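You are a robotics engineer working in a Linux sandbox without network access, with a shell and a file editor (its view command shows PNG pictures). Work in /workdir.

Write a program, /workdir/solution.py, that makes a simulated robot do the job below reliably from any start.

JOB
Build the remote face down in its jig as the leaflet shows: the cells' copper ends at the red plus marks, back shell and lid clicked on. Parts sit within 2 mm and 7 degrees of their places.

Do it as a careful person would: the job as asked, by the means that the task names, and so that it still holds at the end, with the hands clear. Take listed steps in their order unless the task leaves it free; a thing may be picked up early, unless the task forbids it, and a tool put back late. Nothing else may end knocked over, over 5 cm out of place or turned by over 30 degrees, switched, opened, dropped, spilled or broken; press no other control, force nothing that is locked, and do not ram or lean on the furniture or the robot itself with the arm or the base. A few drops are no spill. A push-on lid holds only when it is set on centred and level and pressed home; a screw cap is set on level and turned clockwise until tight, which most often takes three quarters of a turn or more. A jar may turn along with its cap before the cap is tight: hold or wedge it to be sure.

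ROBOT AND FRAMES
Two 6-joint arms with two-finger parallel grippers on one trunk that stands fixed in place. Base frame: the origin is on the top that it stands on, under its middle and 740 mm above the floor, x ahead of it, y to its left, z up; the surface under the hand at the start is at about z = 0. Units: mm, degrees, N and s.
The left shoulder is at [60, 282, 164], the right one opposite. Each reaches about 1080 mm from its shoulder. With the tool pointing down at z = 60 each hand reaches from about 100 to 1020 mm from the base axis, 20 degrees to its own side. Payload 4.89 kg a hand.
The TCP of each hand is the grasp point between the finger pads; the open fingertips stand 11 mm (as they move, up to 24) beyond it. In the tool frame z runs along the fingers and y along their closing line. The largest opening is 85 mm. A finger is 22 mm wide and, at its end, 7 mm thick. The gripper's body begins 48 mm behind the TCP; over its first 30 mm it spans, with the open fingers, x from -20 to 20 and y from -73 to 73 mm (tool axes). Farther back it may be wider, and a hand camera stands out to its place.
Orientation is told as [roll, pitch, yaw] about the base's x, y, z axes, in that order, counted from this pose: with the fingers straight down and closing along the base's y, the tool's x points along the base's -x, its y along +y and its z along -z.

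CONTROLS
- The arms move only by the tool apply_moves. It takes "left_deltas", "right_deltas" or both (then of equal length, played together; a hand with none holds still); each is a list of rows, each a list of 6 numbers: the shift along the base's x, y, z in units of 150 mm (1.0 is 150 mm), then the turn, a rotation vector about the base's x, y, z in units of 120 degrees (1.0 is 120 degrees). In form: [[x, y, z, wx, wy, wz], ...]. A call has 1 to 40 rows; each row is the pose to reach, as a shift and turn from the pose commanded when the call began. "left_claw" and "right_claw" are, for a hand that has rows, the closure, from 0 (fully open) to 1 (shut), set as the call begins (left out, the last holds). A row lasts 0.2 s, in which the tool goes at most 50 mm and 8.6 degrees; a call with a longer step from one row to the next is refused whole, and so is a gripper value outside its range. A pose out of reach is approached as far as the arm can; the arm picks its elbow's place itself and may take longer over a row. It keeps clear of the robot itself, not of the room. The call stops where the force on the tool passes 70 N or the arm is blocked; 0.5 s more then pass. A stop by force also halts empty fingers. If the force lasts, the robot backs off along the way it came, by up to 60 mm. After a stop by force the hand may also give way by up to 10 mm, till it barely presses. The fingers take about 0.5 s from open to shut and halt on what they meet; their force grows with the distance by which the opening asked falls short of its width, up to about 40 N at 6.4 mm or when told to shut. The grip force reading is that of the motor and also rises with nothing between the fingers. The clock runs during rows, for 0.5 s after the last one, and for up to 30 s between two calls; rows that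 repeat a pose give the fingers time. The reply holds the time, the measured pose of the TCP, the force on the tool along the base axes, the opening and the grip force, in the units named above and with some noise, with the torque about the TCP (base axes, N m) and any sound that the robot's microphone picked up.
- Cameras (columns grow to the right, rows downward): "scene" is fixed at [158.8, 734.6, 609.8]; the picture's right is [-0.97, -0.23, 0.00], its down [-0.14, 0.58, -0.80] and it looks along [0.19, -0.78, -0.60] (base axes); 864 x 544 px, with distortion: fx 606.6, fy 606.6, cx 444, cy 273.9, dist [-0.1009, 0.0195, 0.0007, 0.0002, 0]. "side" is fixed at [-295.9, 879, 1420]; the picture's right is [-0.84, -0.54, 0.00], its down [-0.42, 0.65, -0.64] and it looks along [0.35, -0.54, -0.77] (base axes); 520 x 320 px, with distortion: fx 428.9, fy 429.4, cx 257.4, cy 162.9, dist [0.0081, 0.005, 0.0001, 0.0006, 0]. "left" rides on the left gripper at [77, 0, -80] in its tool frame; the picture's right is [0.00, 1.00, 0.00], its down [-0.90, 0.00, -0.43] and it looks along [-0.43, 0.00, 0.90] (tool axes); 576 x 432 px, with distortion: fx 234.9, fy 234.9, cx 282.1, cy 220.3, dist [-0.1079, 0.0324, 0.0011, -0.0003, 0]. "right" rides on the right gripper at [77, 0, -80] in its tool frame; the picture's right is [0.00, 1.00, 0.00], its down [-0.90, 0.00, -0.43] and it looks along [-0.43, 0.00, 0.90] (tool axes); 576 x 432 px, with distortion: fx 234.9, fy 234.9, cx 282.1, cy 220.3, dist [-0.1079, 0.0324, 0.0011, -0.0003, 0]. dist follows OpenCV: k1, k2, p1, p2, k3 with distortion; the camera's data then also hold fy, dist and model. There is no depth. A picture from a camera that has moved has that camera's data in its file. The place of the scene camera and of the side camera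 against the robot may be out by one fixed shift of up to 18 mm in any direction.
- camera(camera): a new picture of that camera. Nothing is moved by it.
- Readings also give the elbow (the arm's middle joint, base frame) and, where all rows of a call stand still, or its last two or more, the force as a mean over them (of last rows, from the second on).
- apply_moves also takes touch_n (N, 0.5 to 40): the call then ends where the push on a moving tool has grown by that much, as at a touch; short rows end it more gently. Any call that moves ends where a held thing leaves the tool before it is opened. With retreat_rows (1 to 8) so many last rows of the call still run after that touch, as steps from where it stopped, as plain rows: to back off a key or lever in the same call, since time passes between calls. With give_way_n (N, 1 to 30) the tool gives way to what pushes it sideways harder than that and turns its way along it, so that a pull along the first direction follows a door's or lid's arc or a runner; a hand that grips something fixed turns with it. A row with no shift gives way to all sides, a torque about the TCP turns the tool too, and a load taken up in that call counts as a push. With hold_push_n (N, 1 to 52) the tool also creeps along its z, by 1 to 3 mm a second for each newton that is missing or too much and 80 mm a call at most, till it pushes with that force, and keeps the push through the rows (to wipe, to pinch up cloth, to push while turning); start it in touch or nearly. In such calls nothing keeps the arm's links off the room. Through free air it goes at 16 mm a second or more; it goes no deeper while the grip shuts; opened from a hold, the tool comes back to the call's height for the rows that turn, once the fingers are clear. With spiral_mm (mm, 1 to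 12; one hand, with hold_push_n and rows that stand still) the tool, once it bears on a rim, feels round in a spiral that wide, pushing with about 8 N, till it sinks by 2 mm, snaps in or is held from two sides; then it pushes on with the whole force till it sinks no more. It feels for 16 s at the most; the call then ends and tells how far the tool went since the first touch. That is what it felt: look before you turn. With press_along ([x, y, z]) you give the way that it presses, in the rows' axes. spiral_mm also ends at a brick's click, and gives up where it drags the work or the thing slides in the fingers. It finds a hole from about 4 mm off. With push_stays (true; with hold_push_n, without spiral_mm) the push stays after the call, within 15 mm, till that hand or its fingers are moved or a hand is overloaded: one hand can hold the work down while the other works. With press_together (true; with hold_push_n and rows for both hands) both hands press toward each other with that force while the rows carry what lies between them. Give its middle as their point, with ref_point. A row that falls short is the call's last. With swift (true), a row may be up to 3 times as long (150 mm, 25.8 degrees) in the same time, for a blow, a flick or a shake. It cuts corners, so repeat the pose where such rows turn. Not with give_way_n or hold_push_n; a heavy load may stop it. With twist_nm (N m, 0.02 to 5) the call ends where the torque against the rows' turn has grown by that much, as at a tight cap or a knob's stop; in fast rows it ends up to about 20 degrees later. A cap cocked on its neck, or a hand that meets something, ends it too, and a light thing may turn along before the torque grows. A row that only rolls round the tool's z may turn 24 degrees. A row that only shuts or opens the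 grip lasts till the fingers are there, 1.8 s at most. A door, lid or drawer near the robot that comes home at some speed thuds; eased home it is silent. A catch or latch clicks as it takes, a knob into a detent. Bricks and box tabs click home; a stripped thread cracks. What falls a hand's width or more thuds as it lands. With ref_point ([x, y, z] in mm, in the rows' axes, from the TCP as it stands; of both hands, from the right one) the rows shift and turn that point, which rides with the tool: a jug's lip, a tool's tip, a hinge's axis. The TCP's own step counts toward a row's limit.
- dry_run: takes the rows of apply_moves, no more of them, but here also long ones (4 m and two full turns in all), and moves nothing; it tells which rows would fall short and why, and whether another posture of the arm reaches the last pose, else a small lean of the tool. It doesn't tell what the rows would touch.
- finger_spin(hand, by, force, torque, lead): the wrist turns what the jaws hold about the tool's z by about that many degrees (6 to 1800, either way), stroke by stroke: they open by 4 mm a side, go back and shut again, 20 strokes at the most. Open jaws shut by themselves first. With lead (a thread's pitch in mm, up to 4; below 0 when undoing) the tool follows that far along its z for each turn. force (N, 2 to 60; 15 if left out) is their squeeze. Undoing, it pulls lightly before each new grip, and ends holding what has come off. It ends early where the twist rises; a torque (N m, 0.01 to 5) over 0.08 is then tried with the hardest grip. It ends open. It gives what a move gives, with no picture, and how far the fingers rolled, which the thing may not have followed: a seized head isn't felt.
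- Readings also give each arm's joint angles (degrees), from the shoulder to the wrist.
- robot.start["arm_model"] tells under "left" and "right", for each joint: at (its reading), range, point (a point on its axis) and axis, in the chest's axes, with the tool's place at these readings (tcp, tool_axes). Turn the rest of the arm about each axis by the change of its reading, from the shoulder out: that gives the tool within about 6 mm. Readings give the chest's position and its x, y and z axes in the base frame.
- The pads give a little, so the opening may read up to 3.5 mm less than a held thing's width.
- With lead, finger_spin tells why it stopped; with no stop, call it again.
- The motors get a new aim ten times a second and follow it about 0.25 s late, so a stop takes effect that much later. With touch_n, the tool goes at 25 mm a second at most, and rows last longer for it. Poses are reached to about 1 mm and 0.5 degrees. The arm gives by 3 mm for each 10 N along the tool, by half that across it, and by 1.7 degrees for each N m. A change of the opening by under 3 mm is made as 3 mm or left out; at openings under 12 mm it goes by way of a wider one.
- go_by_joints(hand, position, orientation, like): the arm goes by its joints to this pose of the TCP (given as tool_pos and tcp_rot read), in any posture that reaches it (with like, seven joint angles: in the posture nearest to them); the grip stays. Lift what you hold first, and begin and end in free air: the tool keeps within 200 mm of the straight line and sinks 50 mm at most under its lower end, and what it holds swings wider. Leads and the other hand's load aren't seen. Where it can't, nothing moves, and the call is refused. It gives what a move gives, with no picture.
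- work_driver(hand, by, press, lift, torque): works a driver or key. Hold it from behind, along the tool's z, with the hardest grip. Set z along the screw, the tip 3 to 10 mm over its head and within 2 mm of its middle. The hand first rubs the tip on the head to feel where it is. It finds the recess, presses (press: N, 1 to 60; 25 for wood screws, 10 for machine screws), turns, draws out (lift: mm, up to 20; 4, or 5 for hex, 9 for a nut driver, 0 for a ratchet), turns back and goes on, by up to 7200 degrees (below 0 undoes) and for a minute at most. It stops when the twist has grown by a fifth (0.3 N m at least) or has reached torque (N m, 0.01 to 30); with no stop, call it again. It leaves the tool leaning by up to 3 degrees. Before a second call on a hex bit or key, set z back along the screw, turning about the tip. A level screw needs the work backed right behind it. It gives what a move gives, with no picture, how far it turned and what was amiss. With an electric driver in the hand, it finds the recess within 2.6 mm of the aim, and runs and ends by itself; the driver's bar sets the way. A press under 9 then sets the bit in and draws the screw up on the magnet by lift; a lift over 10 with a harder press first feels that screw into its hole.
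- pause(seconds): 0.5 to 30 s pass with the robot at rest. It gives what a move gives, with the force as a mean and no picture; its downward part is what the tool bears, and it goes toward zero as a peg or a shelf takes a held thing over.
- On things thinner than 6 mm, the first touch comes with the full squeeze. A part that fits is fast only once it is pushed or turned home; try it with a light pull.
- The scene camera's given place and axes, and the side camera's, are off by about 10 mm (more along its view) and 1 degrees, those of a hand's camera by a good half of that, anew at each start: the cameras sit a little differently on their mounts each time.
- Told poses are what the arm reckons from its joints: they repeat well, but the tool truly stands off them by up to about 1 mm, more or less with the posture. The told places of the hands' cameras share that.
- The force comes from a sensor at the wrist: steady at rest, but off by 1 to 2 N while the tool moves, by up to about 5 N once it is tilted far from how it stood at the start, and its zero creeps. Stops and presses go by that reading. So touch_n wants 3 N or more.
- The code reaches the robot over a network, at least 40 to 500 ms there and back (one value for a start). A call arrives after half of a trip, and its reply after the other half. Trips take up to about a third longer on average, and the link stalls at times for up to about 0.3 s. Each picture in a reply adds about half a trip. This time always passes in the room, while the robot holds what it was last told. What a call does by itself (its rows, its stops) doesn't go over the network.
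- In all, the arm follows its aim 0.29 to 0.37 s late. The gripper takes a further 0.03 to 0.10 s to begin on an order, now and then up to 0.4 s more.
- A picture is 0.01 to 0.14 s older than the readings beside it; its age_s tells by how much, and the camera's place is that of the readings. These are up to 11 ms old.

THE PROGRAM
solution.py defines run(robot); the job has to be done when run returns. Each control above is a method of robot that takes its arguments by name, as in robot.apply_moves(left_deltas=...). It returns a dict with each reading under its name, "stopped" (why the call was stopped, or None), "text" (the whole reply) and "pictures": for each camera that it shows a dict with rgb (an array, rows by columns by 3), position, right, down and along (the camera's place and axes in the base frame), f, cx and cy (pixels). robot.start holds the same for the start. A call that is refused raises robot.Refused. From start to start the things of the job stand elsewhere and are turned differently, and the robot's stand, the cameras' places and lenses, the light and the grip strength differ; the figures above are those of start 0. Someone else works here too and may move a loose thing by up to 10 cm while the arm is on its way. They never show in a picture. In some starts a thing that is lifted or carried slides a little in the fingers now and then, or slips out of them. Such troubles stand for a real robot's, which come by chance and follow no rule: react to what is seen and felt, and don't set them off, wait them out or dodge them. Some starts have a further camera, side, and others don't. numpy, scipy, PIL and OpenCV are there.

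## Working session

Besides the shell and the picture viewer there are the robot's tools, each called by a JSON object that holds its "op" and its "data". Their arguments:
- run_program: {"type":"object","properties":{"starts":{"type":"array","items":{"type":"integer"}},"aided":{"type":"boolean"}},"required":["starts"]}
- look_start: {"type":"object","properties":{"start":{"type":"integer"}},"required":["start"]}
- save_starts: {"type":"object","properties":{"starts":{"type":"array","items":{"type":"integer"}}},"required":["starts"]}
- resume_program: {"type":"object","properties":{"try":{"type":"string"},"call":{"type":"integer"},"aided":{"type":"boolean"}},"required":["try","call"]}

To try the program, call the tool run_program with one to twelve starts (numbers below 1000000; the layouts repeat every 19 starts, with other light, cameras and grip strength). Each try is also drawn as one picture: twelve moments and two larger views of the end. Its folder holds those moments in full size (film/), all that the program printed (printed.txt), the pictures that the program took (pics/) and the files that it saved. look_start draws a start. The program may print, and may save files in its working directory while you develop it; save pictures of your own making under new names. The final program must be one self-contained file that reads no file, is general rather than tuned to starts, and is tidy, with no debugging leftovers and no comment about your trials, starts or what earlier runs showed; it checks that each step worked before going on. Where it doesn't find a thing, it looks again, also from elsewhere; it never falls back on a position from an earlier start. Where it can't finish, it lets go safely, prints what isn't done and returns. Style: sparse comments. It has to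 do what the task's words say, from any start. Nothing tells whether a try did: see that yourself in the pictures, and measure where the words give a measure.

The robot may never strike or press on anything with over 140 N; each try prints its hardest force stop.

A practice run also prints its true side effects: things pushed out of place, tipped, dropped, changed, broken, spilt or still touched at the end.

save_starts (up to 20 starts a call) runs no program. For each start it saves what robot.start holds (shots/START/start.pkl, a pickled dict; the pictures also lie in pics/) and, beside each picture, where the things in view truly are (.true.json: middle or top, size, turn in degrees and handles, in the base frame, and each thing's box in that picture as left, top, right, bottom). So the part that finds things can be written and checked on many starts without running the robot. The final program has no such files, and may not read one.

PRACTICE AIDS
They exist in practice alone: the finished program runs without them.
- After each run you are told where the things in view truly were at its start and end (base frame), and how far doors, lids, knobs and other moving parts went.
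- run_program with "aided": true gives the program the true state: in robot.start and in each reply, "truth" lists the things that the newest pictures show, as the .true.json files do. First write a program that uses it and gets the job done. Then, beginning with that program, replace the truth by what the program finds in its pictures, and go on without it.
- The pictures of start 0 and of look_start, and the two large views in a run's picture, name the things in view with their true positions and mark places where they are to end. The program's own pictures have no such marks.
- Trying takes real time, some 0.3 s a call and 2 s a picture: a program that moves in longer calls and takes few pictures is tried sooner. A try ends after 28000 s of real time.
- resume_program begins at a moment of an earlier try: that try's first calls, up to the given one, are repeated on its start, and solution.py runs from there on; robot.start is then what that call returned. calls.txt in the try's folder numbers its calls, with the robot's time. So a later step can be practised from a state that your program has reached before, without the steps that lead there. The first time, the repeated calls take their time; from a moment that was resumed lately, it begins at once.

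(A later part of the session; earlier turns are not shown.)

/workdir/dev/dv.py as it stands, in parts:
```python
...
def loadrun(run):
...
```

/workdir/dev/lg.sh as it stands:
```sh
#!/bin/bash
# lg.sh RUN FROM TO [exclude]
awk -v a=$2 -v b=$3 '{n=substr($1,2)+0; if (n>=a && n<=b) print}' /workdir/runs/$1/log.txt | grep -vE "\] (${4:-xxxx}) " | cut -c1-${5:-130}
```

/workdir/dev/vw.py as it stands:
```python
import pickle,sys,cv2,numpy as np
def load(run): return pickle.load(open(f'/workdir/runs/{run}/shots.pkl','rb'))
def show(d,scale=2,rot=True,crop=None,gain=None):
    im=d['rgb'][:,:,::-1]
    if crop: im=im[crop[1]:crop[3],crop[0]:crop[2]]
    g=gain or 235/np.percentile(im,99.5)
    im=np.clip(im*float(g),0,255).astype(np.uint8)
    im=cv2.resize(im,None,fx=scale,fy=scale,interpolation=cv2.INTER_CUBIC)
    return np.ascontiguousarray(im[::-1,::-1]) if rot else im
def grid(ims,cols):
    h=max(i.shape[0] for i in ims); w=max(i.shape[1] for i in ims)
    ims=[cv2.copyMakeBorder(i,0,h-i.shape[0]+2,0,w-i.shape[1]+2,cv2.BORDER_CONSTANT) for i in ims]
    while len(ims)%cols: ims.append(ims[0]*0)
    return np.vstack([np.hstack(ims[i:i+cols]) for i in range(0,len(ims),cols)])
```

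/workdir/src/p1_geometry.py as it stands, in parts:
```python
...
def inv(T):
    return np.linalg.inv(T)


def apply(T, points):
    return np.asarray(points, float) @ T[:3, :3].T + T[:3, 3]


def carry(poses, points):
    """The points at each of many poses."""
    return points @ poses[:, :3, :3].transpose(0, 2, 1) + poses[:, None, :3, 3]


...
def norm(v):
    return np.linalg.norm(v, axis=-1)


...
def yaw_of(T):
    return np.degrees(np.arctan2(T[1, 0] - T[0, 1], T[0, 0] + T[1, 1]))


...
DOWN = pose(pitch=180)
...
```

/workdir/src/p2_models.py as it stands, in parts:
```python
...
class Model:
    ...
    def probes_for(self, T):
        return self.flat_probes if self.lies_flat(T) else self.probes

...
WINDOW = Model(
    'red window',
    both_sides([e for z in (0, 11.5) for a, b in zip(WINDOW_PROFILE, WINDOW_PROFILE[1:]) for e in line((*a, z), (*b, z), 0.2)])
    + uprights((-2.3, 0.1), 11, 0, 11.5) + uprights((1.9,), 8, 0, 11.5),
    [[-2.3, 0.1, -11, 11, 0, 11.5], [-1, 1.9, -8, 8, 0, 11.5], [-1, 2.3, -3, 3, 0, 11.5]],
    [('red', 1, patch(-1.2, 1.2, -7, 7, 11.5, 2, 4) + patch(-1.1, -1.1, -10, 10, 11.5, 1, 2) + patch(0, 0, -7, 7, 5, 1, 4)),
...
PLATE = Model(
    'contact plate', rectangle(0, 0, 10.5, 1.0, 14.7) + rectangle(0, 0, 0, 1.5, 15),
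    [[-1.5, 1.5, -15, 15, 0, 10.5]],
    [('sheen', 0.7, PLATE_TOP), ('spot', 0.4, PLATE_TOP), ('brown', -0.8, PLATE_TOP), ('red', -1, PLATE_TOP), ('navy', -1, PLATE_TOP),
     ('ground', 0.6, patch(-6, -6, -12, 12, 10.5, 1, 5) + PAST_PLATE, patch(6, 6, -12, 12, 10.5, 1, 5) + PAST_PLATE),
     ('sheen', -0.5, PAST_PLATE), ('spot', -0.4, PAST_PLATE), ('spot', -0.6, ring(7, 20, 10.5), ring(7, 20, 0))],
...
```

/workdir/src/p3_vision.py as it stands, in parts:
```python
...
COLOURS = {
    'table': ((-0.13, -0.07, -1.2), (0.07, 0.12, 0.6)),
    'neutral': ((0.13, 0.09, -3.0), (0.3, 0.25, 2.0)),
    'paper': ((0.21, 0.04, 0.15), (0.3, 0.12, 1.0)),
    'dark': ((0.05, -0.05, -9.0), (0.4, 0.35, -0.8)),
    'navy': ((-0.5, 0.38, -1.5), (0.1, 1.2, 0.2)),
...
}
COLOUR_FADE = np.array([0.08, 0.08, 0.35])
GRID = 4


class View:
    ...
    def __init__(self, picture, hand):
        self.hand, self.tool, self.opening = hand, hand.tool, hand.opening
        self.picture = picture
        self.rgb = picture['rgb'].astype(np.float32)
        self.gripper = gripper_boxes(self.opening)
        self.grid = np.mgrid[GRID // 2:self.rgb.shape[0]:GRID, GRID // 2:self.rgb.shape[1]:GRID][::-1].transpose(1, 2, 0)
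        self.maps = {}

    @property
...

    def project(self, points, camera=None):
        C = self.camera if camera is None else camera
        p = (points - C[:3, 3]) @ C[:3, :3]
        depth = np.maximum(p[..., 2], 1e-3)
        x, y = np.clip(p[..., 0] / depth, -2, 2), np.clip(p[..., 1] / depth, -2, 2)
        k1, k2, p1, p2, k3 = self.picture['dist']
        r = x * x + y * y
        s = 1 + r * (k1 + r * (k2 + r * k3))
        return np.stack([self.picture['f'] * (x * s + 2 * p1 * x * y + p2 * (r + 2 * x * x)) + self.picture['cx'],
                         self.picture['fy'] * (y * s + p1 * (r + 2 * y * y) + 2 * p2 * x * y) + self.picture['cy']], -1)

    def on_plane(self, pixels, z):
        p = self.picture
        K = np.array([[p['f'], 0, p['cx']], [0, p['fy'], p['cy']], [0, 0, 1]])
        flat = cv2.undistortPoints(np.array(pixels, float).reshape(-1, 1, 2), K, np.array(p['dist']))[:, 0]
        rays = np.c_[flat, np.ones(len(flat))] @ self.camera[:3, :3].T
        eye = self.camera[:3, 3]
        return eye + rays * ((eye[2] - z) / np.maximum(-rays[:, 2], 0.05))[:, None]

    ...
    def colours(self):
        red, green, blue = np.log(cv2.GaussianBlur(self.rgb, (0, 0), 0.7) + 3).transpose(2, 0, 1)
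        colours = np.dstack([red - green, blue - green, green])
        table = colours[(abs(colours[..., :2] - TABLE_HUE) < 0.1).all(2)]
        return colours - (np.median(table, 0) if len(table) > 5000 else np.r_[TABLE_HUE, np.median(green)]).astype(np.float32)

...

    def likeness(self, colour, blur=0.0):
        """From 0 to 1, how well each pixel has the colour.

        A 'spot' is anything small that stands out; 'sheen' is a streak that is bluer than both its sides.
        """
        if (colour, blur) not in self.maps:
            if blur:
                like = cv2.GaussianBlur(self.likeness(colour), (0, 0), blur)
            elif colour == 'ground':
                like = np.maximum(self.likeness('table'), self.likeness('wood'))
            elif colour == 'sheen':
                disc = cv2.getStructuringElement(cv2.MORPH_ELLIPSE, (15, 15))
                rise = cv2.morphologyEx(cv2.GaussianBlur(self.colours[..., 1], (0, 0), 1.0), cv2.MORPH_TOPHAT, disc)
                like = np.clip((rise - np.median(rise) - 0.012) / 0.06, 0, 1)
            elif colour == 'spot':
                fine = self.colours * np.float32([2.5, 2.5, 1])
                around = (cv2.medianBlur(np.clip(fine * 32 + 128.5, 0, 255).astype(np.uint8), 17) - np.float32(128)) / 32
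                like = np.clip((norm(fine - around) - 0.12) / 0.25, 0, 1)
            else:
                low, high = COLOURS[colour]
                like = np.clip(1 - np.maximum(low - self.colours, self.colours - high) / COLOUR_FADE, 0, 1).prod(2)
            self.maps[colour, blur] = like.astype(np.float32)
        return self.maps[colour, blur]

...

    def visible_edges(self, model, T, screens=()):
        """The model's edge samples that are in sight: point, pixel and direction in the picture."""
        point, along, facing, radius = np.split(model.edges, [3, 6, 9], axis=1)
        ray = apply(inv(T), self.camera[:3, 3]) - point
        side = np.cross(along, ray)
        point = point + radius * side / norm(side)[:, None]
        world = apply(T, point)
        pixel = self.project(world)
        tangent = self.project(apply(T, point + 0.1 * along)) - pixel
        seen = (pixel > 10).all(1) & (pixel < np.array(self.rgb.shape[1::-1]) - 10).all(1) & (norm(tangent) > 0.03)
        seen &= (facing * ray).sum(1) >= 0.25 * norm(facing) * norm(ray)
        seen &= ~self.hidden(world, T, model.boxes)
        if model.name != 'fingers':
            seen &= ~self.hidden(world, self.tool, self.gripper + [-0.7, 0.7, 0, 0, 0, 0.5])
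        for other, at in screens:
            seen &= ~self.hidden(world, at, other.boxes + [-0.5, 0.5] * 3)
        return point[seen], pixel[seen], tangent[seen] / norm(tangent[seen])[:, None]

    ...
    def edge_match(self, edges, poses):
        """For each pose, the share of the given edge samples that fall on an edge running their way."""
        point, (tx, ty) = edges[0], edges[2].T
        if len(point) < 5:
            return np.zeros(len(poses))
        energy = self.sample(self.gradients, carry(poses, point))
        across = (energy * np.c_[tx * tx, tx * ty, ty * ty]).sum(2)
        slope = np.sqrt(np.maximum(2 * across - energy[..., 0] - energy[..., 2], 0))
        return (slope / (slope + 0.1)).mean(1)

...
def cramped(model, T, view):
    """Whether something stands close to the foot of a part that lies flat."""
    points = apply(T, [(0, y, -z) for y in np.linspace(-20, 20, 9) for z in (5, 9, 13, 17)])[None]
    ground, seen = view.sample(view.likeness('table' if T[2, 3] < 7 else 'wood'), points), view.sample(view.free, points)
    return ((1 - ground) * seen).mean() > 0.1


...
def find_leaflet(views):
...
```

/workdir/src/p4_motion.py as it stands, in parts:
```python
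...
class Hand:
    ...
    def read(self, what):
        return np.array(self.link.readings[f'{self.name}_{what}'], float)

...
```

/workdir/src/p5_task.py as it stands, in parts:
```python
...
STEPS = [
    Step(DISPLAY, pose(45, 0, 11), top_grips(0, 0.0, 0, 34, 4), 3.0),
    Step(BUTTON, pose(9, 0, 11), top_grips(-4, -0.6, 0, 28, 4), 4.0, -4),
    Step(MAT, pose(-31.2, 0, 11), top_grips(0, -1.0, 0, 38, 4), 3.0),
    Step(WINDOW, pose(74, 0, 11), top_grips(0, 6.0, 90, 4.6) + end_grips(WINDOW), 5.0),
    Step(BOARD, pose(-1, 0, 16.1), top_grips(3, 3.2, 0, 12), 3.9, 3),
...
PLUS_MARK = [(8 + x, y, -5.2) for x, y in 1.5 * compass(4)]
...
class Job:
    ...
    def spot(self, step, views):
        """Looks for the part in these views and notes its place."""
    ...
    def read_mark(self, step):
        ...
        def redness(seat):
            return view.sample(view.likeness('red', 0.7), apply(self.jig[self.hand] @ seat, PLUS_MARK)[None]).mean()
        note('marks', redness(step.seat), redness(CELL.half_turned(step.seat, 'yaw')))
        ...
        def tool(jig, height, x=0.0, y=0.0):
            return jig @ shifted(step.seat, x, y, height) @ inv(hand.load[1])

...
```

```bash
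cd /workdir; ls runs | grep 016; ls -la runs/016_start36; cat runs/016_start36/printed.txt | tail; tail -5 runs/016_start36/log.txt | cut -c1-200; tail -3 runs/016_start36/calls.txt; free -m; df -h /workdir /tmp; nproc; du -sh runs
```

```text
016_start19
016_start20
016_start22
016_start23
016_start24
016_start25
016_start26
016_start29
016_start30
016_start32
016_start34
016_start36
total 1520
drwxr-xr-x  4 agent agent    4096 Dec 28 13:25 .
drwxr-xr-x 52 agent agent    4096 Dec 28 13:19 ..
-rw-r--r--  1 agent agent    1035 Jan  1  1970 calls.txt
drwxr-xr-x  2 agent agent    4096 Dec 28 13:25 film
-rw-r--r--  1 agent agent 1449481 Jan  1  1970 film.png
-rw-r--r--  1 agent agent    1004 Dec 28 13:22 log.txt
drwxr-xr-x  2 agent agent    4096 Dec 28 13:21 pics
-rw-r--r--  1 agent agent       0 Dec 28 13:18 printed.txt
-rw-r--r--  1 agent agent   77108 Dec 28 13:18 solution.py
-rw-r--r--  1 agent agent    1421 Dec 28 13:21 times.txt
[54] at <361.8 -290.6 12.3 r0.5 p-0.1 y-169.6> 1
[54] spot circuit board 1.86 <334.3 185.6 17.0 r-1.1 p-0.0 y-100.0>
[54] at <334.1 185.5 17.1 r-0.1 p-0.1 y-99.9> 1
[54] spot battery lid 1.75 <436.8 -471.0 4.7 r-0.1 p-0.5 y164.0>
[54] at <437.3 -471.3 3.7 r0.4 p0.1 y164.0> 2
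52 68.8 s dry_run
53 70.5 s apply_moves
54 70.5 s camera
               total        used        free      shared  buff/cache   available
Mem:            3984         309        3725          13         147        3675
Swap:              0           0           0
Filesystem      Size  Used Avail Use% Mounted on
/dev/vda        252G  2.9G   79G   4% /
/dev/vda        252G  2.9G   79G   4% /
2
1.4G	runs
```

```bash
cd /workdir; for r in runs/016_*; do echo "$r $(ls $r | tr '\n' ' ') | $(tail -1 $r/times.txt 2>/dev/null) | $(tail -1 $r/log.txt 2>/dev/null| cut -c1-60)"; done; dmesg 2>/dev/null | tail -5; cat /sys/fs/cgroup/memory.events 2>/dev/null
```

```text
runs/016_start19 log.txt pics printed.txt solution.py times.txt  | 54 camera False 0.0 1.2 | [54] at <410.4 -425.5 2.9 r0.3 p-0.0 y-156.3> 1
runs/016_start20 log.txt pics printed.txt solution.py times.txt  | 54 camera False 0.0 2.0 | [54] at <319.4 -257.6 11.7 r-0.2 p0.3 y-99.7> 2
runs/016_start22 log.txt pics printed.txt solution.py times.txt  | 54 camera False 0.0 1.6 | [54] spot back shell 1.89 <436.6 -251.8 8.0 r-10.2 p-0.1 y-7
runs/016_start23 log.txt pics printed.txt solution.py times.txt  | 54 camera False 0.0 1.3 | [54] at <454.0 -161.0 4.3 r-0.6 p0.3 y89.3> 0
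runs/016_start24 log.txt pics printed.txt solution.py times.txt  | 54 camera False 0.0 1.3 | [54] at <256.1 -168.2 12.6 r-0.4 p-0.0 y-101.6> 0
runs/016_start25 log.txt pics printed.txt solution.py times.txt  | 54 camera False 0.0 1.3 | [54] at <401.9 -476.0 3.0 r-0.2 p0.3 y57.6> 2
runs/016_start26 log.txt pics printed.txt solution.py times.txt  | 54 camera False 0.0 1.1 | [54] at <302.1 -323.9 12.2 r-0.5 p0.5 y-95.0> 1
runs/016_start29 log.txt pics printed.txt solution.py times.txt  | 72 camera False 0.0 3.4 | [72] at <566.4 -413.9 2.5 r0.5 p0.5 y-140.5> 2
runs/016_start30 log.txt pics printed.txt solution.py times.txt  | 54 camera False 0.0 1.2 | [54] room <575.0 -21.8 0.0 r0.0 p0.0 y-89.2> 616.59 -612.90 
runs/016_start32 log.txt pics printed.txt solution.py times.txt  | 54 camera False 0.0 2.1 | [54] room <552.4 11.1 0.0 r0.0 p0.0 y-100.0> 617.20 -602.46 
runs/016_start34 log.txt pics printed.txt solution.py times.txt  | 54 camera False 0.0 2.2 | [54] at <322.0 -283.9 11.6 r0.1 p0.3 y-71.3> 1
runs/016_start36 calls.txt film film.png log.txt pics printed.txt solution.py times.txt  | 54 camera False 0.0 1.1 | [54] at <437.3 -471.3 3.7 r0.4 p0.1 y164.0> 2
```

```bash
cd /workdir/dev; cat > t29.py <<'E'
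"""survey recognition: memory, time, results"""
import resource,time,warnings; warnings.simplefilter('ignore')
from dv import *
exec(compile(open('/workdir/src/p5_task.py').read(),'p5','exec'))
rss=lambda: resource.getrusage(resource.RUSAGE_SELF).ru_maxrss//1024
for run in sys.argv[1:]:
    V,D=loadrun(run); S=[v for v in V if v.tag=='low' and v.step==0]; S=[v for v in S if abs(yaw_of(v.tool@DOWN))>30][:10]
    K={}
    for v in V[:18]:
        for t in v.s['truth']:
            if v.tag in('low','high','calib'): K[t['name'],tuple(np.round(np.array(t['centre'])/5))]=t
    j=Job.__new__(Job); j.hand=S[-1].hand; j.jig={j.hand:D['jig']['left']}; j.places={}; j.misses=[]; j.placed=[]
    del V,D; m0=rss(); t=time.process_time(); out=[]
    def note(*w):
        if w[0]=='spot': out.append(f'{w[1].split()[-1]} {w[2]:.2f}')
        if w[0]=='at':
            e=min(norm(apply(w[1],step.model.middle)[:2]-t['centre'][:2]) for (k,_),t in K.items() if k==NAME[step.model]); out[-1]+=f'/{e:.0f}'
    find_leaflet(S)
    for step in sorted(STEPS, key=lambda step: (step.model in (WINDOW, PLATE), -np.prod(step.model.high - step.model.low))): j.spot(step,S)
    print(run,m0,rss(),f'{time.process_time()-t:.0f}s',*out)
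E
python t29.py 015_start2
```

```text
015_start2 375 710 85s shell 1.79/1 board 1.84/1 lid 1.73/1 mat 1.95/1 display 1.67/1 cell 1.67/1 cell 1.61/1 button 1.80/1 window 1.68/1 plate 1.56/1
```

```bash
cd /workdir/dev; python -m cProfile -s tottime t29.py 015_start2 | head -30 | cut -c1-150
```

```text
015_start2 378 714 91s shell 1.79/1 board 1.84/1 lid 1.73/1 mat 1.95/1 display 1.67/1 cell 1.67/1 cell 1.61/1 button 1.80/1 window 1.68/1 plate 1.56/1
         3624393 function calls (3606036 primitive calls) in 92.762 seconds

   Ordered by: internal time

   ncalls  tottime  percall  cumtime  percall filename:lineno(function)
    57475   40.980    0.001   48.060    0.001 p3_vision:41(project)
    19531   10.863    0.001   10.902    0.001 p1_geometry:45(carry)
    38208    8.511    0.000    8.511    0.000 {remap}
   112843    7.027    0.000    7.027    0.000 {method 'reduce' of 'numpy.ufunc' objects}
   118033    3.147    0.000    3.147    0.000 _methods.py:98(_clip)
    57475    2.863    0.000    2.965    0.000 shape_base.py:380(stack)
18421/18144    2.001    0.000    4.049    0.000 p3_vision:85(likeness)
    55130    1.470    0.000    1.470    0.000 {method 'astype' of 'numpy.ndarray' objects}
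     1780    1.414    0.001   10.819    0.006 p3_vision:151(edge_match)
     3391    1.223    0.000   64.205    0.019 p3_vision:116(match)
     6966    1.086    0.000    2.556    0.000 p1_geometry:111(blocked)
     1383    0.860    0.001    5.997    0.004 p3_vision:161(find_edges)
    19192    0.798    0.000    0.843    0.000 p1_geometry:23(twist)
      200    0.651    0.003   57.643    0.288 p3_vision:246(search)
    34080    0.524    0.000   55.355    0.002 p3_vision:109(sample)
    40383    0.418    0.000    0.437    0.000 p1_geometry:41(apply)
   118033    0.362    0.000    3.861    0.000 fromnumeric.py:2241(clip)
     1739    0.329    0.000    3.027    0.002 p3_vision:126(visible_edges)
    66954    0.325    0.000    0.325    0.000 p3_vision:37(camera)
      486    0.322    0.001   24.108    0.050 p3_vision:223(climb)
      287    0.305    0.001    0.305    0.001 {GaussianBlur}
      440    0.301    0.001    0.301    0.001 {method 'nonzero' of 'numpy.ndarray' objects}
    10490    0.266    0.000    0.479    0.000 _linalg.py:557(inv)
     5403    0.262    0.000    0.346    0.000 _index_tricks_impl.py:344(__getitem__)
```

```bash
cd /workdir; python - <<'E'
def edit(p,*pairs):
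    s=open(p).read()
    for a,b in pairs:
        assert s.count(a)==1,(p,a,s.count(a)); s=s.replace(a,b)
    open(p,'w').write(s)
s=open('src/p3_vision.py').read()
a=s.index("    def project(self, points, camera=None):"); b=s.index("    def on_plane(")
s=s[:a]+'''    def through_lens(self, x, y, depth):
        depth = np.maximum(depth, 1e-3)
        x, y = np.clip(x / depth, -2, 2), np.clip(y / depth, -2, 2)
        fx, fy, cx, cy, k1, k2, p1, p2, k3 = self.lens
        r = x * x + y * y
        s = 1 + r * (k1 + r * (k2 + r * k3)) + 2 * p1 * y + 2 * p2 * x
        return fx * (x * s + p2 * r) + cx, fy * (y * s + p1 * r) + cy

    def project(self, points, camera=None):
        C = self.camera if camera is None else camera
        return np.stack(self.through_lens(*((points - C[:3, 3]) @ C[:3, :3]).T), -1)

    def pixels(self, poses, points):
        """The columns and rows at which the points are seen, for each of many poses."""
        to_camera = (inv(self.camera) @ poses)[:, :3].transpose(1, 0, 2).astype(np.float32)
        return self.through_lens(*to_camera @ np.c_[points, np.ones(len(points))].T.astype(np.float32))

'''+s[b:]
a=s.index("    def likeness(self"); b=s.index("    def visible_edges(")
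s=s[:a]+'''    @functools.lru_cache(maxsize=48)
    def likeness(self, colour, blur=0.0):
        """From 0 to 1, how well each pixel has the colour.

        A 'spot' is anything small that stands out; 'sheen' is a streak that is bluer than both its sides.
        """
        if blur:
            like = cv2.GaussianBlur(self.likeness(colour), (0, 0), blur)
        elif colour == 'ground':
            like = np.maximum(self.likeness('table'), self.likeness('wood'))
        elif colour == 'sheen':
            disc = cv2.getStructuringElement(cv2.MORPH_ELLIPSE, (15, 15))
            rise = cv2.morphologyEx(cv2.GaussianBlur(self.colours[..., 1], (0, 0), 1.0), cv2.MORPH_TOPHAT, disc)
            like = np.clip((rise - np.median(rise) - 0.012) / 0.06, 0, 1)
        elif colour == 'spot':
            fine = self.colours * np.float32([2.5, 2.5, 1])
            around = (cv2.medianBlur(np.clip(fine * 32 + 128.5, 0, 255).astype(np.uint8), 17) - np.float32(128)) / 32
            like = np.clip((norm(fine - around) - 0.12) / 0.25, 0, 1)
        else:
            like = 1
            for channel, low, high, fade in zip(cv2.split(self.colours), *COLOURS[colour], COLOUR_FADE):
                like = like * np.clip(1 - np.maximum(low - channel, channel - high) / fade, 0, 1)
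        return like.astype(np.float32)

    def sample(self, image, T, points):
        return read(image, self.pixels(T[None], np.array(points, float)))[0]

    def shows(self, model, T):
        return self.sample(self.free, T, model.corners).min() > 0.5

    def match(self, model, poses, blur=0.7, masked=True):
        """How well the colours fit the model at each of the poses, 1 at best."""
        total, probes = 0, model.probes_for(poses[0])
        for colour, weight, points in probes:
            pixels = [self.pixels(poses, p) for p in points]
            like = functools.reduce(np.minimum, [read(self.likeness(colour, blur), p) for p in pixels])
            seen = read(self.free if masked else self.past_fingers, pixels[0])
            total = total + weight * (like * seen).sum(1) / np.maximum(seen.sum(1), 0.7 * seen.shape[1])
        return total / sum(max(0, probe[1]) for probe in probes)

'''+s[b:]
open('src/p3_vision.py','w').write(s)
edit('src/p3_vision.py',
("COLOUR_FADE = np.array([0.08, 0.08, 0.35])\nGRID = 4\n","COLOUR_FADE = (0.08, 0.08, 0.35)\nGRID = 4\n\n\ndef read(image, pixels):\n    return cv2.remap(image, *pixels, cv2.INTER_LINEAR)\n"),
("        self.maps = {}\n",""),
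("        self.picture = picture\n","        self.picture = picture\n        self.lens = [float(v) for v in (picture['f'], picture['fy'], picture['cx'], picture['cy'], *picture['dist'])]\n"),
("""        p = self.picture
        K = np.array([[p['f'], 0, p['cx']], [0, p['fy'], p['cy']], [0, 0, 1]])
        flat = cv2.undistortPoints(np.array(pixels, float).reshape(-1, 1, 2), K, np.array(p['dist']))[:, 0]
""","""        fx, fy, cx, cy, *distortion = self.lens
        K = np.array([[fx, 0, cx], [0, fy, cy], [0, 0, 1]])
        flat = cv2.undistortPoints(np.array(pixels, float).reshape(-1, 1, 2), K, np.array(distortion))[:, 0]
"""),
("""        energy = self.sample(self.gradients, carry(poses, point))
        across = (energy * np.c_[tx * tx, tx * ty, ty * ty]).sum(2)
        slope = np.sqrt(np.maximum(2 * across - energy[..., 0] - energy[..., 2], 0))
""","""        yy, xy, xx = cv2.split(read(self.gradients, self.pixels(poses, point)))
        slope = np.sqrt(np.maximum((tx * tx - ty * ty) * (yy - xx) + 2 * tx * ty * xy, 0))
"""),
("""    points = apply(T, [(0, y, -z) for y in np.linspace(-20, 20, 9) for z in (5, 9, 13, 17)])[None]
    ground, seen = view.sample(view.likeness('table' if T[2, 3] < 7 else 'wood'), points), view.sample(view.free, points)
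""","""    points = [(0, y, -z) for y in np.linspace(-20, 20, 9) for z in (5, 9, 13, 17)]
    ground, seen = view.sample(view.likeness('table' if T[2, 3] < 7 else 'wood'), T, points), view.sample(view.free, T, points)
"""))
edit('src/p5_task.py',("view.sample(view.likeness('red', 0.7), apply(self.jig[self.hand] @ seat, PLUS_MARK)[None]).mean()","view.sample(view.likeness('red', 0.7), self.jig[self.hand] @ seat, PLUS_MARK).mean()"))
E
grep -n "\.sample(\|\.project(" src/*.py | cut -c1-170; cd dev;  python -m cProfile -s tottime t29.py 015_start2 | head -16 | cut -c1-170
```

```text
src/p3_vision.py:123:        return self.sample(self.free, T, model.corners).min() > 0.5
src/p3_vision.py:142:        pixel = self.project(world)
src/p3_vision.py:143:        tangent = self.project(apply(T, point + 0.1 * along)) - pixel
src/p3_vision.py:192:        return ((self.project(apply(T, point), camera) - pixel) * normal).sum(1)
src/p3_vision.py:282:        pixels = view.project(carry(starts, model.middle[None])[:, 0])
src/p3_vision.py:283:        scores[norm(pixels - pixels[best]) < 0.6 * norm(view.project(apply(found[-1], model.corners)) - pixels[best]).max()] = 0
src/p3_vision.py:342:    ground, seen = view.sample(view.likeness('table' if T[2, 3] < 7 else 'wood'), T, points), view.sample(view.free, T, points)
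src/p5_task.py:347:            return view.sample(view.likeness('red', 0.7), self.jig[self.hand] @ seat, PLUS_MARK).mean()
015_start2 378 378 57s shell 1.79/1 board 1.84/1 lid 1.73/1 mat 1.95/1 display 1.67/1 cell 1.67/1 cell 1.61/1 button 1.80/1 window 1.68/1 plate 1.56/1
         4021589 function calls (4003187 primitive calls) in 44.455 seconds

   Ordered by: internal time

   ncalls  tottime  percall  cumtime  percall filename:lineno(function)
    38208    7.026    0.000    7.026    0.000 {remap}
    42557    6.937    0.000    8.429    0.000 p3_vision:45(through_lens)
    96102    4.697    0.000    4.697    0.000 {method 'reduce' of 'numpy.ufunc' objects}
    19162    2.944    0.000   12.796    0.001 p3_vision:57(pixels)
     6966    1.204    0.000    2.716    0.000 p1_geometry:111(blocked)
    88876    1.195    0.000    1.195    0.000 _methods.py:98(_clip)
     3391    1.034    0.000   22.484    0.007 p3_vision:125(match)
     1383    0.926    0.001    6.449    0.005 p3_vision:169(find_edges)
       41    0.913    0.022    0.913    0.022 {medianBlur}
    78950    0.896    0.000    0.896    0.000 {method 'astype' of 'numpy.ndarray' objects}
```

{"op": "run_program", "data": {"starts": [19,20,22,23,24,25,26,29], "aided": true}}

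```text
start 19: the program ran to its end; ended at 585 s after 353 calls; force stops 0; side effects: none; picture: runs/017_start19/film.png
truly, at the start (base frame, mm): display middle [301.0, 211.0, 19.0], turned -56.0 degrees; key mat middle [258.0, 274.0, 20.0], turned -56.0 degrees; orange power button middle [221.0, 328.0, 21.0], turned -56.0 degrees; red window middle [440.0, 88.0, 6.0], turned -94.0 degrees; circuit board middle [345.0, 280.0, 22.0], turned -56.0 degrees; small black cell middle [216.0, -332.0, 19.0], turned -83.0 degrees; small black cell middle [226.0, -416.0, 19.0], turned -83.0 degrees; back shell middle [288.0, -298.0, 19.0], turned -83.0 degrees; battery lid middle [409.0, -425.0, 6.0], turned -156.0 degrees; leaflet middle [613.0, -26.0, 133.0], turned -86.0 degrees; left parts board middle [306.0, 265.0, 9.0], turned -56.0 degrees; front shell middle [278.0, -45.0, 14.0], turned -90.0 degrees; right parts board middle [254.0, -348.0, 14.0], turned -83.0 degrees
truly, at the end (base frame, mm): display middle [279.0, -90.0, 13.0], turned -90.0 degrees; key mat middle [278.0, -13.0, 11.0], turned -89.0 degrees; orange power button middle [279.0, -53.0, 12.0], turned -90.0 degrees; circuit board middle [279.0, -44.0, 21.0], turned -90.0 degrees; contact plate middle [278.0, 24.0, 26.0], turned 90.0 degrees; small black cell middle [269.0, -1.0, 26.0], turned 90.0 degrees; small black cell middle [288.0, -1.0, 26.0], turned -90.0 degrees; back shell middle [278.0, -45.0, 23.0], turned -90.0 degrees; battery lid middle [278.0, 2.0, 28.0], turned -90.0 degrees

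start 20: the program ran to its end; ended at 569 s after 322 calls; force stops 1, the hardest at 70 N; side effects: none; picture: runs/017_start20/film.png
truly, at the start (base frame, mm): display middle [189.0, 225.0, 19.0], turned -101.0 degrees; key mat middle [204.0, 301.0, 20.0], turned -101.0 degrees; orange power button middle [216.0, 365.0, 21.0], turned -101.0 degrees; red window middle [282.0, 341.0, 14.0], turned -5.0 degrees; circuit board middle [269.0, 243.0, 22.0], turned -101.0 degrees; contact plate middle [486.0, -363.0, 5.0], turned 11.0 degrees; small black cell middle [241.0, -270.0, 19.0], turned -100.0 degrees; small black cell middle [227.0, -354.0, 19.0], turned -100.0 degrees; back shell middle [320.0, -258.0, 19.0], turned -100.0 degrees; battery lid middle [461.0, -446.0, 6.0], turned -99.0 degrees; leaflet middle [575.0, -35.0, 133.0], turned -83.0 degrees; left parts board middle [231.0, 260.0, 9.0], turned -101.0 degrees; front shell middle [278.0, -45.0, 14.0], turned -90.0 degrees; right parts board middle [273.0, -296.0, 14.0], turned -100.0 degrees
truly, at the end (base frame, mm): display middle [278.0, -90.0, 13.0], turned -90.0 degrees; key mat middle [278.0, -14.0, 11.0], turned -90.0 degrees; orange power button middle [278.0, -54.0, 12.0], turned -90.0 degrees; circuit board middle [278.0, -44.0, 21.0], turned -90.0 degrees; contact plate middle [279.0, 23.0, 26.0], turned -89.0 degrees; small black cell middle [268.0, -1.0, 26.0], turned 90.0 degrees; small black cell middle [288.0, -1.0, 26.0], turned -90.0 degrees; back shell middle [278.0, -45.0, 23.0], turned -90.0 degrees; battery lid middle [278.0, 1.0, 28.0], turned -90.0 degrees

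start 22: the program ran to its end; ended at 586 s after 483 calls; force stops 0; side effects: none; picture: runs/017_start22/film.png
truly, at the start (base frame, mm): display middle [188.0, 248.0, 19.0], turned -89.0 degrees; key mat middle [187.0, 325.0, 20.0], turned -89.0 degrees; orange power button middle [186.0, 390.0, 21.0], turned -89.0 degrees; red window middle [419.0, 367.0, 6.0], turned -7.0 degrees; circuit board middle [262.0, 281.0, 22.0], turned -89.0 degrees; contact plate middle [390.0, -11.0, 5.0], turned -104.0 degrees; small black cell middle [302.0, -195.0, 19.0], turned -90.0 degrees; small black cell middle [302.0, -280.0, 19.0], turned -90.0 degrees; back shell middle [438.0, -251.0, 15.0], turned -78.0 degrees; battery lid middle [446.0, -405.0, 6.0], turned -69.0 degrees; leaflet middle [580.0, 100.0, 133.0], turned -104.0 degrees; right parts board middle [338.0, -215.0, 14.0], turned -90.0 degrees; left parts board middle [222.0, 290.0, 9.0], turned -89.0 degrees
truly, at the end (base frame, mm): display middle [278.0, 10.0, 13.0], turned -90.0 degrees; key mat middle [187.0, 325.0, 20.0], turned -89.0 degrees; orange power button middle [186.0, 390.0, 21.0], turned -89.0 degrees; red window middle [419.0, 367.0, 6.0], turned -7.0 degrees; circuit board middle [262.0, 281.0, 22.0], turned -89.0 degrees; contact plate middle [390.0, -11.0, 5.0], turned -104.0 degrees; small black cell middle [302.0, -195.0, 19.0], turned -90.0 degrees; small black cell middle [302.0, -280.0, 19.0], turned -90.0 degrees; back shell middle [438.0, -251.0, 15.0], turned -78.0 degrees; battery lid middle [446.0, -405.0, 6.0], turned -69.0 degrees
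Not done (power button: the right arm fell short): power button, key mat, red window, circuit board, back shell, contact plate, cell, cell, battery lid

start 23: the program ran to its end; ended at 680 s after 372 calls; force stops 0; side effects: none; picture: runs/017_start23/film.png
truly, at the start (base frame, mm): display middle [179.0, 176.0, 19.0], turned -93.0 degrees; key mat middle [183.0, 253.0, 20.0], turned -93.0 degrees; orange power button middle [186.0, 318.0, 21.0], turned -93.0 degrees; red window middle [392.0, 256.0, 6.0], turned 151.0 degrees; circuit board middle [255.0, 204.0, 22.0], turned -93.0 degrees; contact plate middle [215.0, -194.0, 5.0], turned -123.0 degrees; small black cell middle [302.0, -295.0, 19.0], turned -90.0 degrees; small black cell middle [302.0, -380.0, 19.0], turned -90.0 degrees; back shell middle [454.0, -161.0, 11.0], turned 90.0 degrees; battery lid middle [451.0, -433.0, 6.0], turned 77.0 degrees; leaflet middle [603.0, 2.0, 133.0], turned -87.0 degrees; front shell middle [278.0, -45.0, 14.0], turned -90.0 degrees; right parts board middle [338.0, -315.0, 14.0], turned -90.0 degrees
truly, at the end (base frame, mm): display middle [278.0, -90.0, 13.0], turned -90.0 degrees; key mat middle [279.0, -14.0, 11.0], turned -90.0 degrees; orange power button middle [279.0, -54.0, 12.0], turned -90.0 degrees; red window middle [419.0, 60.0, 11.0], turned 95.0 degrees; circuit board middle [255.0, 204.0, 22.0], turned -93.0 degrees; contact plate middle [215.0, -194.0, 5.0], turned -123.0 degrees; small black cell middle [302.0, -295.0, 19.0], turned -90.0 degrees; small black cell middle [302.0, -380.0, 19.0], turned -90.0 degrees; back shell middle [454.0, -161.0, 11.0], turned 90.0 degrees; battery lid middle [451.0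, -433.0, 6.0], turned 77.0 degrees
Not done (red window: it does not go in): red window, circuit board, back shell, contact plate, cell, cell, battery lid

start 24: the program ran to its end; ended at 544 s after 326 calls; force stops 0; side effects: none; picture: runs/017_start24/film.png
truly, at the start (base frame, mm): display middle [203.0, 314.0, 19.0], turned -120.0 degrees; key mat middle [242.0, 380.0, 20.0], turned -120.0 degrees; orange power button middle [274.0, 436.0, 21.0], turned -120.0 degrees; red window middle [167.0, -11.0, 6.0], turned -87.0 degrees; circuit board middle [284.0, 304.0, 22.0], turned -120.0 degrees; contact plate middle [370.0, -203.0, 5.0], turned -34.0 degrees; small black cell middle [176.0, -178.0, 19.0], turned -102.0 degrees; small black cell middle [159.0, -262.0, 19.0], turned -102.0 degrees; back shell middle [256.0, -169.0, 19.0], turned -102.0 degrees; battery lid middle [502.0, -161.0, 6.0], turned 97.0 degrees; leaflet middle [536.0, 188.0, 133.0], turned -83.0 degrees; front shell middle [278.0, 55.0, 14.0], turned -90.0 degrees; peg board middle [305.0, 1110.0, 15.0], turned -90.0 degrees
truly, at the end (base frame, mm): display middle [278.0, 10.0, 13.0], turned -90.0 degrees; red window middle [279.0, -19.0, 17.0], turned -90.0 degrees; circuit board middle [278.0, 55.0, 21.0], turned -90.0 degrees; contact plate middle [278.0, 123.0, 26.0], turned -90.0 degrees; small black cell middle [288.0, 99.0, 26.0], turned -90.0 degrees; small black cell middle [269.0, 98.0, 26.0], turned 90.0 degrees; back shell middle [278.0, 55.0, 23.0], turned -90.0 degrees; battery lid middle [278.0, 101.0, 28.0], turned -90.0 degrees

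start 25: the program ran to its end; ended at 635 s after 384 calls; force stops 0; side effects: none; picture: runs/017_start25/film.png
truly, at the start (base frame, mm): display middle [146.0, 182.0, 19.0], turned -103.0 degrees; key mat middle [164.0, 257.0, 20.0], turned -103.0 degrees; orange power button middle [179.0, 320.0, 21.0], turned -103.0 degrees; red window middle [424.0, 105.0, 6.0], turned -60.0 degrees; circuit board middle [227.0, 196.0, 22.0], turned -103.0 degrees; contact plate middle [354.0, 89.0, 5.0], turned 169.0 degrees; small black cell middle [233.0, -272.0, 19.0], turned -98.0 degrees; small black cell middle [221.0, -356.0, 19.0], turned -98.0 degrees; back shell middle [451.0, -367.0, 11.0], turned 162.0 degrees; battery lid middle [403.0, -476.0, 6.0], turned 58.0 degrees; leaflet middle [560.0, 4.0, 133.0], turned -86.0 degrees; right parts board middle [265.0, -297.0, 14.0], turned -98.0 degrees; front shell middle [228.0, -45.0, 14.0], turned -90.0 degrees; left parts board middle [190.0, 215.0, 9.0], turned -103.0 degrees
truly, at the end (base frame, mm): display middle [228.0, -90.0, 13.0], turned -91.0 degrees; key mat middle [228.0, -14.0, 11.0], turned -90.0 degrees; orange power button middle [228.0, -55.0, 12.0], turned 90.0 degrees; circuit board middle [228.0, -44.0, 21.0], turned -90.0 degrees; small black cell middle [238.0, -1.0, 26.0], turned -90.0 degrees; small black cell middle [218.0, -1.0, 26.0], turned 90.0 degrees; back shell middle [228.0, -45.0, 23.0], turned -90.0 degrees; battery lid middle [228.0, 1.0, 28.0], turned -90.0 degrees

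start 26: the program ran to its end; ended at 658 s after 408 calls; force stops 1, the hardest at 70 N; side effects: none; picture: runs/017_start26/film.png
truly, at the start (base frame, mm): display middle [263.0, 194.0, 19.0], turned -59.0 degrees; key mat middle [223.0, 260.0, 20.0], turned -59.0 degrees; orange power button middle [190.0, 316.0, 21.0], turned -59.0 degrees; red window middle [425.0, -105.0, 6.0], turned 105.0 degrees; circuit board middle [310.0, 260.0, 22.0], turned -59.0 degrees; contact plate middle [345.0, 40.0, 5.0], turned -156.0 degrees; small black cell middle [225.0, -342.0, 19.0], turned -95.0 degrees; small black cell middle [218.0, -427.0, 19.0], turned -95.0 degrees; back shell middle [302.0, -324.0, 19.0], turned -95.0 degrees; battery lid middle [502.0, -453.0, 6.0], turned 81.0 degrees; leaflet middle [614.0, -81.0, 133.0], turned -88.0 degrees; front shell middle [278.0, -45.0, 14.0], turned -90.0 degrees
truly, at the end (base frame, mm): display middle [278.0, -90.0, 13.0], turned -90.0 degrees; key mat middle [278.0, -14.0, 11.0], turned -90.0 degrees; orange power button middle [278.0, -54.0, 12.0], turned -90.0 degrees; red window middle [278.0, -119.0, 17.0], turned -90.0 degrees; circuit board middle [278.0, -45.0, 21.0], turned -90.0 degrees; contact plate middle [278.0, 23.0, 26.0], turned -89.0 degrees; small black cell middle [267.0, -161.0, 5.0], turned -14.0 degrees; small black cell middle [287.0, -1.0, 26.0], turned -90.0 degrees; back shell middle [278.0, -45.0, 23.0], turned -90.0 degrees; battery lid middle [502.0, -453.0, 6.0], turned 81.0 degrees; front shell middle [278.0, -45.0, 14.0], turned -90.0 degrees; right parts board middle [257.0, -363.0, 14.0], turned -95.0 degrees; leaflet middle [614.0, -81.0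, 133.0], turned -88.0 degrees; left parts board middle [271.0, 248.0, 9.0], turned -59.0 degrees
Not done (cell: the fingers did not get it): cell, battery lid
The hands could not be taken away: stopped in row 3 (left hand): the held thing left the tool; the commanded pose is now the measured one

start 29: the program ran to its end; ended at 1465 s after 1180 calls; force stops 0; side effects: none; picture: runs/017_start29/film.png
truly, at the start (base frame, mm): display middle [283.0, 167.0, 19.0], turned -90.0 degrees; key mat middle [282.0, 244.0, 20.0], turned -90.0 degrees; orange power button middle [282.0, 309.0, 21.0], turned -90.0 degrees; red window middle [208.0, -50.0, 6.0], turned 100.0 degrees; circuit board middle [357.0, 200.0, 22.0], turned -90.0 degrees; contact plate middle [396.0, -263.0, 5.0], turned 171.0 degrees; small black cell middle [203.0, -333.0, 19.0], turned -82.0 degrees; small black cell middle [215.0, -418.0, 19.0], turned -82.0 degrees; back shell middle [275.0, -299.0, 19.0], turned -82.0 degrees; battery lid middle [567.0, -413.0, 6.0], turned -140.0 degrees; leaflet middle [585.0, -11.0, 133.0], turned -91.0 degrees; left parts board middle [317.0, 209.0, 9.0], turned -90.0 degrees
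truly, at the end (base frame, mm): display middle [278.0, -90.0, 13.0], turned -90.0 degrees; key mat middle [277.0, -14.0, 11.0], turned -90.0 degrees; orange power button middle [277.0, -54.0, 12.0], turned -90.0 degrees; circuit board middle [278.0, -44.0, 21.0], turned -90.0 degrees; small black cell middle [287.0, 0.0, 26.0], turned -90.0 degrees; small black cell middle [215.0, -418.0, 19.0], turned -82.0 degrees; back shell middle [278.0, -45.0, 23.0], turned -90.0 degrees; battery lid middle [567.0, -413.0, 6.0], turned -140.0 degrees
Not done (cell: it is nowhere to be seen): cell, battery lid
```

```bash
cd /workdir; sort -k2 -n tmp/mon.txt | tail -1; for s in 19 20 22 23 24 25 26 29; do echo "-- $s"; grep -E "TROUBLE|STOP|GAVE|Error" runs/017_start$s/log.txt | cut -c1-110 | head -14; done
```

```text
-- 19
[207] TROUBLE it does not go in
[267] TROUBLE the left arm fell short
[272] TROUBLE the left arm fell short
-- 20
[204] STOP stopped in row 2 (right hand): the force on the tool passed its limit at 70 N (the readings are fro
[204] TROUBLE the fingers did not get it
-- 22
[86] TROUBLE no hand reaches it
[129] TROUBLE no hand reaches it
[172] TROUBLE no hand reaches it
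[251] TROUBLE no hand reaches it
[294] TROUBLE no hand reaches it
[361] TROUBLE no hand reaches it
[404] TROUBLE no hand reaches it
[480] TROUBLE the right arm fell short
[481] GAVE UP power button: the right arm fell short
-- 23
[92] STOP stopped in row 2 (right hand): the held thing left the tool; the commanded pose is now the measured 
[92] TROUBLE stopped in row 2 (right hand): the held thing left the tool; the commanded pose is now the measur
[144] STOP stopped in row 7 (right hand): the held thing left the tool; the commanded pose is now the measured
[144] TROUBLE stopped in row 7 (right hand): the held thing left the tool; the commanded pose is now the measu
[172] TROUBLE it does not stay in one place
[226] TROUBLE it does not go in
[254] TROUBLE it does not go in
[282] TROUBLE it does not go in
[310] TROUBLE it does not go in
[338] TROUBLE it does not go in
[366] TROUBLE it does not go in
[367] GAVE UP red window: it does not go in
-- 24
[172] TROUBLE it does not sit in its place
-- 25
[120] STOP stopped in row 16 (right hand): the held thing left the tool; the commanded pose is now the measure
[120] TROUBLE stopped in row 16 (right hand): the held thing left the tool; the commanded pose is now the meas
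[151] STOP stopped in row 7 (right hand): the held thing left the tool; the commanded pose is now the measured
[151] TROUBLE stopped in row 7 (right hand): the held thing left the tool; the commanded pose is now the measu
[338] STOP stopped in row 10 (right hand): the held thing left the tool; the commanded pose is now the measure
[338] TROUBLE stopped in row 10 (right hand): the held thing left the tool; the commanded pose is now the meas
[353] STOP stopped in row 15 (right hand): the held thing left the tool; the commanded pose is now the measure
[353] TROUBLE stopped in row 15 (right hand): the held thing left the tool; the commanded pose is now the meas
-- 26
[241] TROUBLE the fingers did not get it
[256] TROUBLE the fingers did not get it
[299] STOP stopped in row 12 (left hand): the held thing left the tool; the commanded pose is now the measured
[299] TROUBLE stopped in row 12 (left hand): the held thing left the tool; the commanded pose is now the measu
[312] STOP stopped in row 3 (left hand): the held thing left the tool; the commanded pose is now the measured 
[312] TROUBLE stopped in row 3 (left hand): the held thing left the tool; the commanded pose is now the measur
[325] STOP stopped in row 2 (right hand): the held thing left the tool; the commanded pose is now the measured
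[325] TROUBLE the fingers did not get it
[337] TROUBLE the fingers did not get it
[340] STOP stopped in row 4 (right hand): the held thing left the tool; the commanded pose is now the measured
[350] STOP stopped in row 1 (right hand): the force on the tool passed its limit at 70 N (the readings are fro
[365] TROUBLE it does not sit in its place
[379] TROUBLE the fingers did not get it
[382] STOP stopped in row 4 (right hand): the held thing left the tool; the commanded pose is now the measured
-- 29
[151] STOP stopped in row 7 (left hand): the held thing left the tool; the commanded pose is now the measured 
[151] TROUBLE stopped in row 7 (left hand): the held thing left the tool; the commanded pose is now the measur
[297] TROUBLE no hand reaches it
[336] TROUBLE no hand reaches it
[414] TROUBLE no hand reaches it
[527] TROUBLE it is nowhere to be seen
[640] TROUBLE it is nowhere to be seen
[753] TROUBLE it is nowhere to be seen
[1064] TROUBLE it is nowhere to be seen
[1177] TROUBLE it is nowhere to be seen
[1178] GAVE UP cell: it is nowhere to be seensort: cannot read: tmp/mon.txt: No such file or directory
```

```bash
cd /workdir; dev/lg.sh 017_start22 78 132 "spot|at" 220 | head -20; echo; dev/lg.sh 017_start29 270 340 "spot|at" 220 | head -40
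```

```text
[78]   true pressed [278.0, 10.0, 13.0] -90.00 0
[78] pressed [-0.32 -0.73  0.18  0.22  0.66 -0.1 ] 0.56
[78] == power button (wall 473s, robot 150s)
[79] DRY right hand would fall short: row 10, 11, 12, 13, 14 (row 10: the arm would meet the robot's body; short by 41.0 mm and 0.0 degrees; another posture of the arm reaches the last pose)
[80] DRY right hand would fall short: row 8, 9, 10, 11 (row 8: the arm would meet the robot's body; short by 15.0 mm and 7.0 degrees; another posture of the arm reaches the last pose)
[81] DRY right hand would fall short: row 10, 11, 12, 13, 14 (row 10: the arm would meet the robot's body; short by 36.0 mm and 0.0 degrees; another posture of the arm reaches the last pose)
[82] DRY right hand would fall short: row 10, 11, 12, 13, 14 (row 10: the arm would meet the robot's body; short by 36.0 mm and 2.0 degrees; another posture of the arm reaches the last pose)
[83] DRY right hand would fall short: row 8, 9, 10, 11 (row 8: the arm would meet the robot's body; short by 11.0 mm and 5.0 degrees; another posture of the arm reaches the last pose)
[84] DRY right hand would fall short: row 8, 9, 10, 11 (row 8: the arm would meet the robot's body; short by 12.0 mm and 5.0 degrees; another posture of the arm reaches the last pose)
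[85] DRY right hand would fall short: row 10, 11, 12, 13, 14 (row 10: the arm would meet the robot's body; short by 32.0 mm and 2.0 degrees; another posture of the arm reaches the last pose)
[86] DRY right hand would fall short: row 10, 11, 12, 13, 14 (row 10: the arm would meet the robot's body; short by 31.0 mm and 1.0 degrees; another posture of the arm reaches the last pose)
[86] TROUBLE no hand reaches it
[87]   true trouble [186.0, 390.0, 21.0] -89.00 0
[122] DRY right hand would fall short: row 11, 12, 13, 14 (row 11: the arm would meet the other arm; short by 67.0 mm and 3.0 degrees; another posture of the arm reaches the last pose)
[123] DRY right hand would fall short: row 11, 12, 13, 14, 15 (row 11: the arm would meet the other arm; short by 81.0 mm and 2.0 degrees; another posture of the arm reaches the last pose)
[124] DRY right hand would fall short: row 8, 9, 10, 11 (row 8: the arm would meet the other arm; short by 7.0 mm and 1.0 degrees; another posture of the arm reaches the last pose)
[125] DRY right hand would fall short: row 9, 10, 11 (row 9: the arm would meet the robot's body; short by 51.0 mm and 5.0 degrees; another posture of the arm reaches the last pose)
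[126] DRY right hand would fall short: row 10, 11, 12 (row 10: the arm would meet the robot's body; short by 40.0 mm and 1.0 degrees; another posture of the arm reaches the last pose)
[127] DRY right hand would fall short: row 11, 12, 13, 14, 15 (row 11: the arm would meet the other arm; short by 53.0 mm and 3.0 degrees; another posture of the arm reaches the last pose)
[128] DRY right hand would fall short: row 9, 10, 11 (row 9: the arm would meet the robot's body; short by 44.0 mm and 5.0 degrees; another posture of the arm reaches the last pose)

[272]   true aside [203.0, -333.0, 19.0] -82.00 9
[272] seen 1.62 <203.5 -333.2 18.0 r0.8 p-0.1 y-82.3>
[272] part <203.2 -333.1 18.8 r-0.0 p0.1 y-82.5> 1
[275]   true hover [203.0, -333.0, 19.0] -82.00 9
[275] seen 1.67 <204.0 -334.3 17.2 r1.8 p-1.4 y-82.0>
[275] joint 1.58 1.64
[275] part <203.8 -332.9 19.3 r0.8 p0.8 y-82.1> 2
[278] grip [ 0.05 -0.16  0.03  0.2   0.1   0.08] 10.10 30.1 [-0.2  0.2  0.4]
[280] held [-0.69 -0.29  0.2   0.01  0.17  0.01] 0.60 10.10
[282] held [-0.08  0.03  0.28 -0.    0.03  0.17] 0.61 10.10
[282] jig [-0.28 -0.38  0.07 -0.   -0.    0.06] 0.48
[284] down 1.05 [ 0.66  0.01  0.76  0.16  0.07 -0.24] [0.  0.  0.9]
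[284] down 1.05 [ 0.66  0.01  0.76  0.16  0.07 -0.24] [0.  0.  0.9]
[289] press 8 True -0.50 [-0.2  0.3  1.6]
[292]   true pressed [287.0, 0.0, 26.0] -90.00 11
[292] pressed [-0.5   0.12 -0.24  0.01  0.3  -0.82] 0.61
[292] == cell (wall 1375s, robot 501s)
[293] marks 0.98 0.00
[294] DRY left hand would fall short: row 11, 12, 13, 14, 15 (row 11: the arm would meet the robot's body; short by 8.0 mm and 0.0 degrees; another posture of the arm reaches the last pose)
[295] DRY left hand would fall short: row 8, 9, 10 (row 8: the arm would meet the robot's body; short by 6.0 mm and 3.0 degrees; another posture of the arm reaches the last pose)
[296] DRY left hand would fall short: row 11, 12, 13, 14, 15 (row 11: the arm would meet the robot's body; short by 5.0 mm and 0.0 degrees; another posture of the arm reaches the last pose)
[297] DRY left hand would fall short: row 8, 9, 10 (row 8: the arm would meet the robot's body; short by 3.0 mm and 1.0 degrees; another posture of the arm reaches the last pose)
[297] TROUBLE no hand reaches it
[298]   true trouble [287.0, 0.0, 26.0] -90.00 11
[333] DRY left hand would fall short: row 8, 9, 10, 11 (row 8: the arm would meet the other arm; short by 63.0 mm and 2.0 degrees; another posture of the arm reaches the last pose)
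[334] DRY left hand would fall short: row 8, 9, 10 (row 8: the arm would meet the robot's body; short by 6.0 mm and 1.0 degrees; another posture of the arm reaches the last pose)
[335] DRY left hand would fall short: row 8, 9, 10 (row 8: the arm would meet the robot's body; short by 5.0 mm and 0.0 degrees; another posture of the arm reaches the last pose)
[336] DRY left hand would fall short: row 8, 9, 10 (row 8: the arm would meet the robot's body; short by 3.0 mm and 1.0 degrees; another posture of the arm reaches the last pose)
[336] TROUBLE no hand reaches it
[337]   true trouble [287.0, 0.0, 26.0] -90.00 11
```

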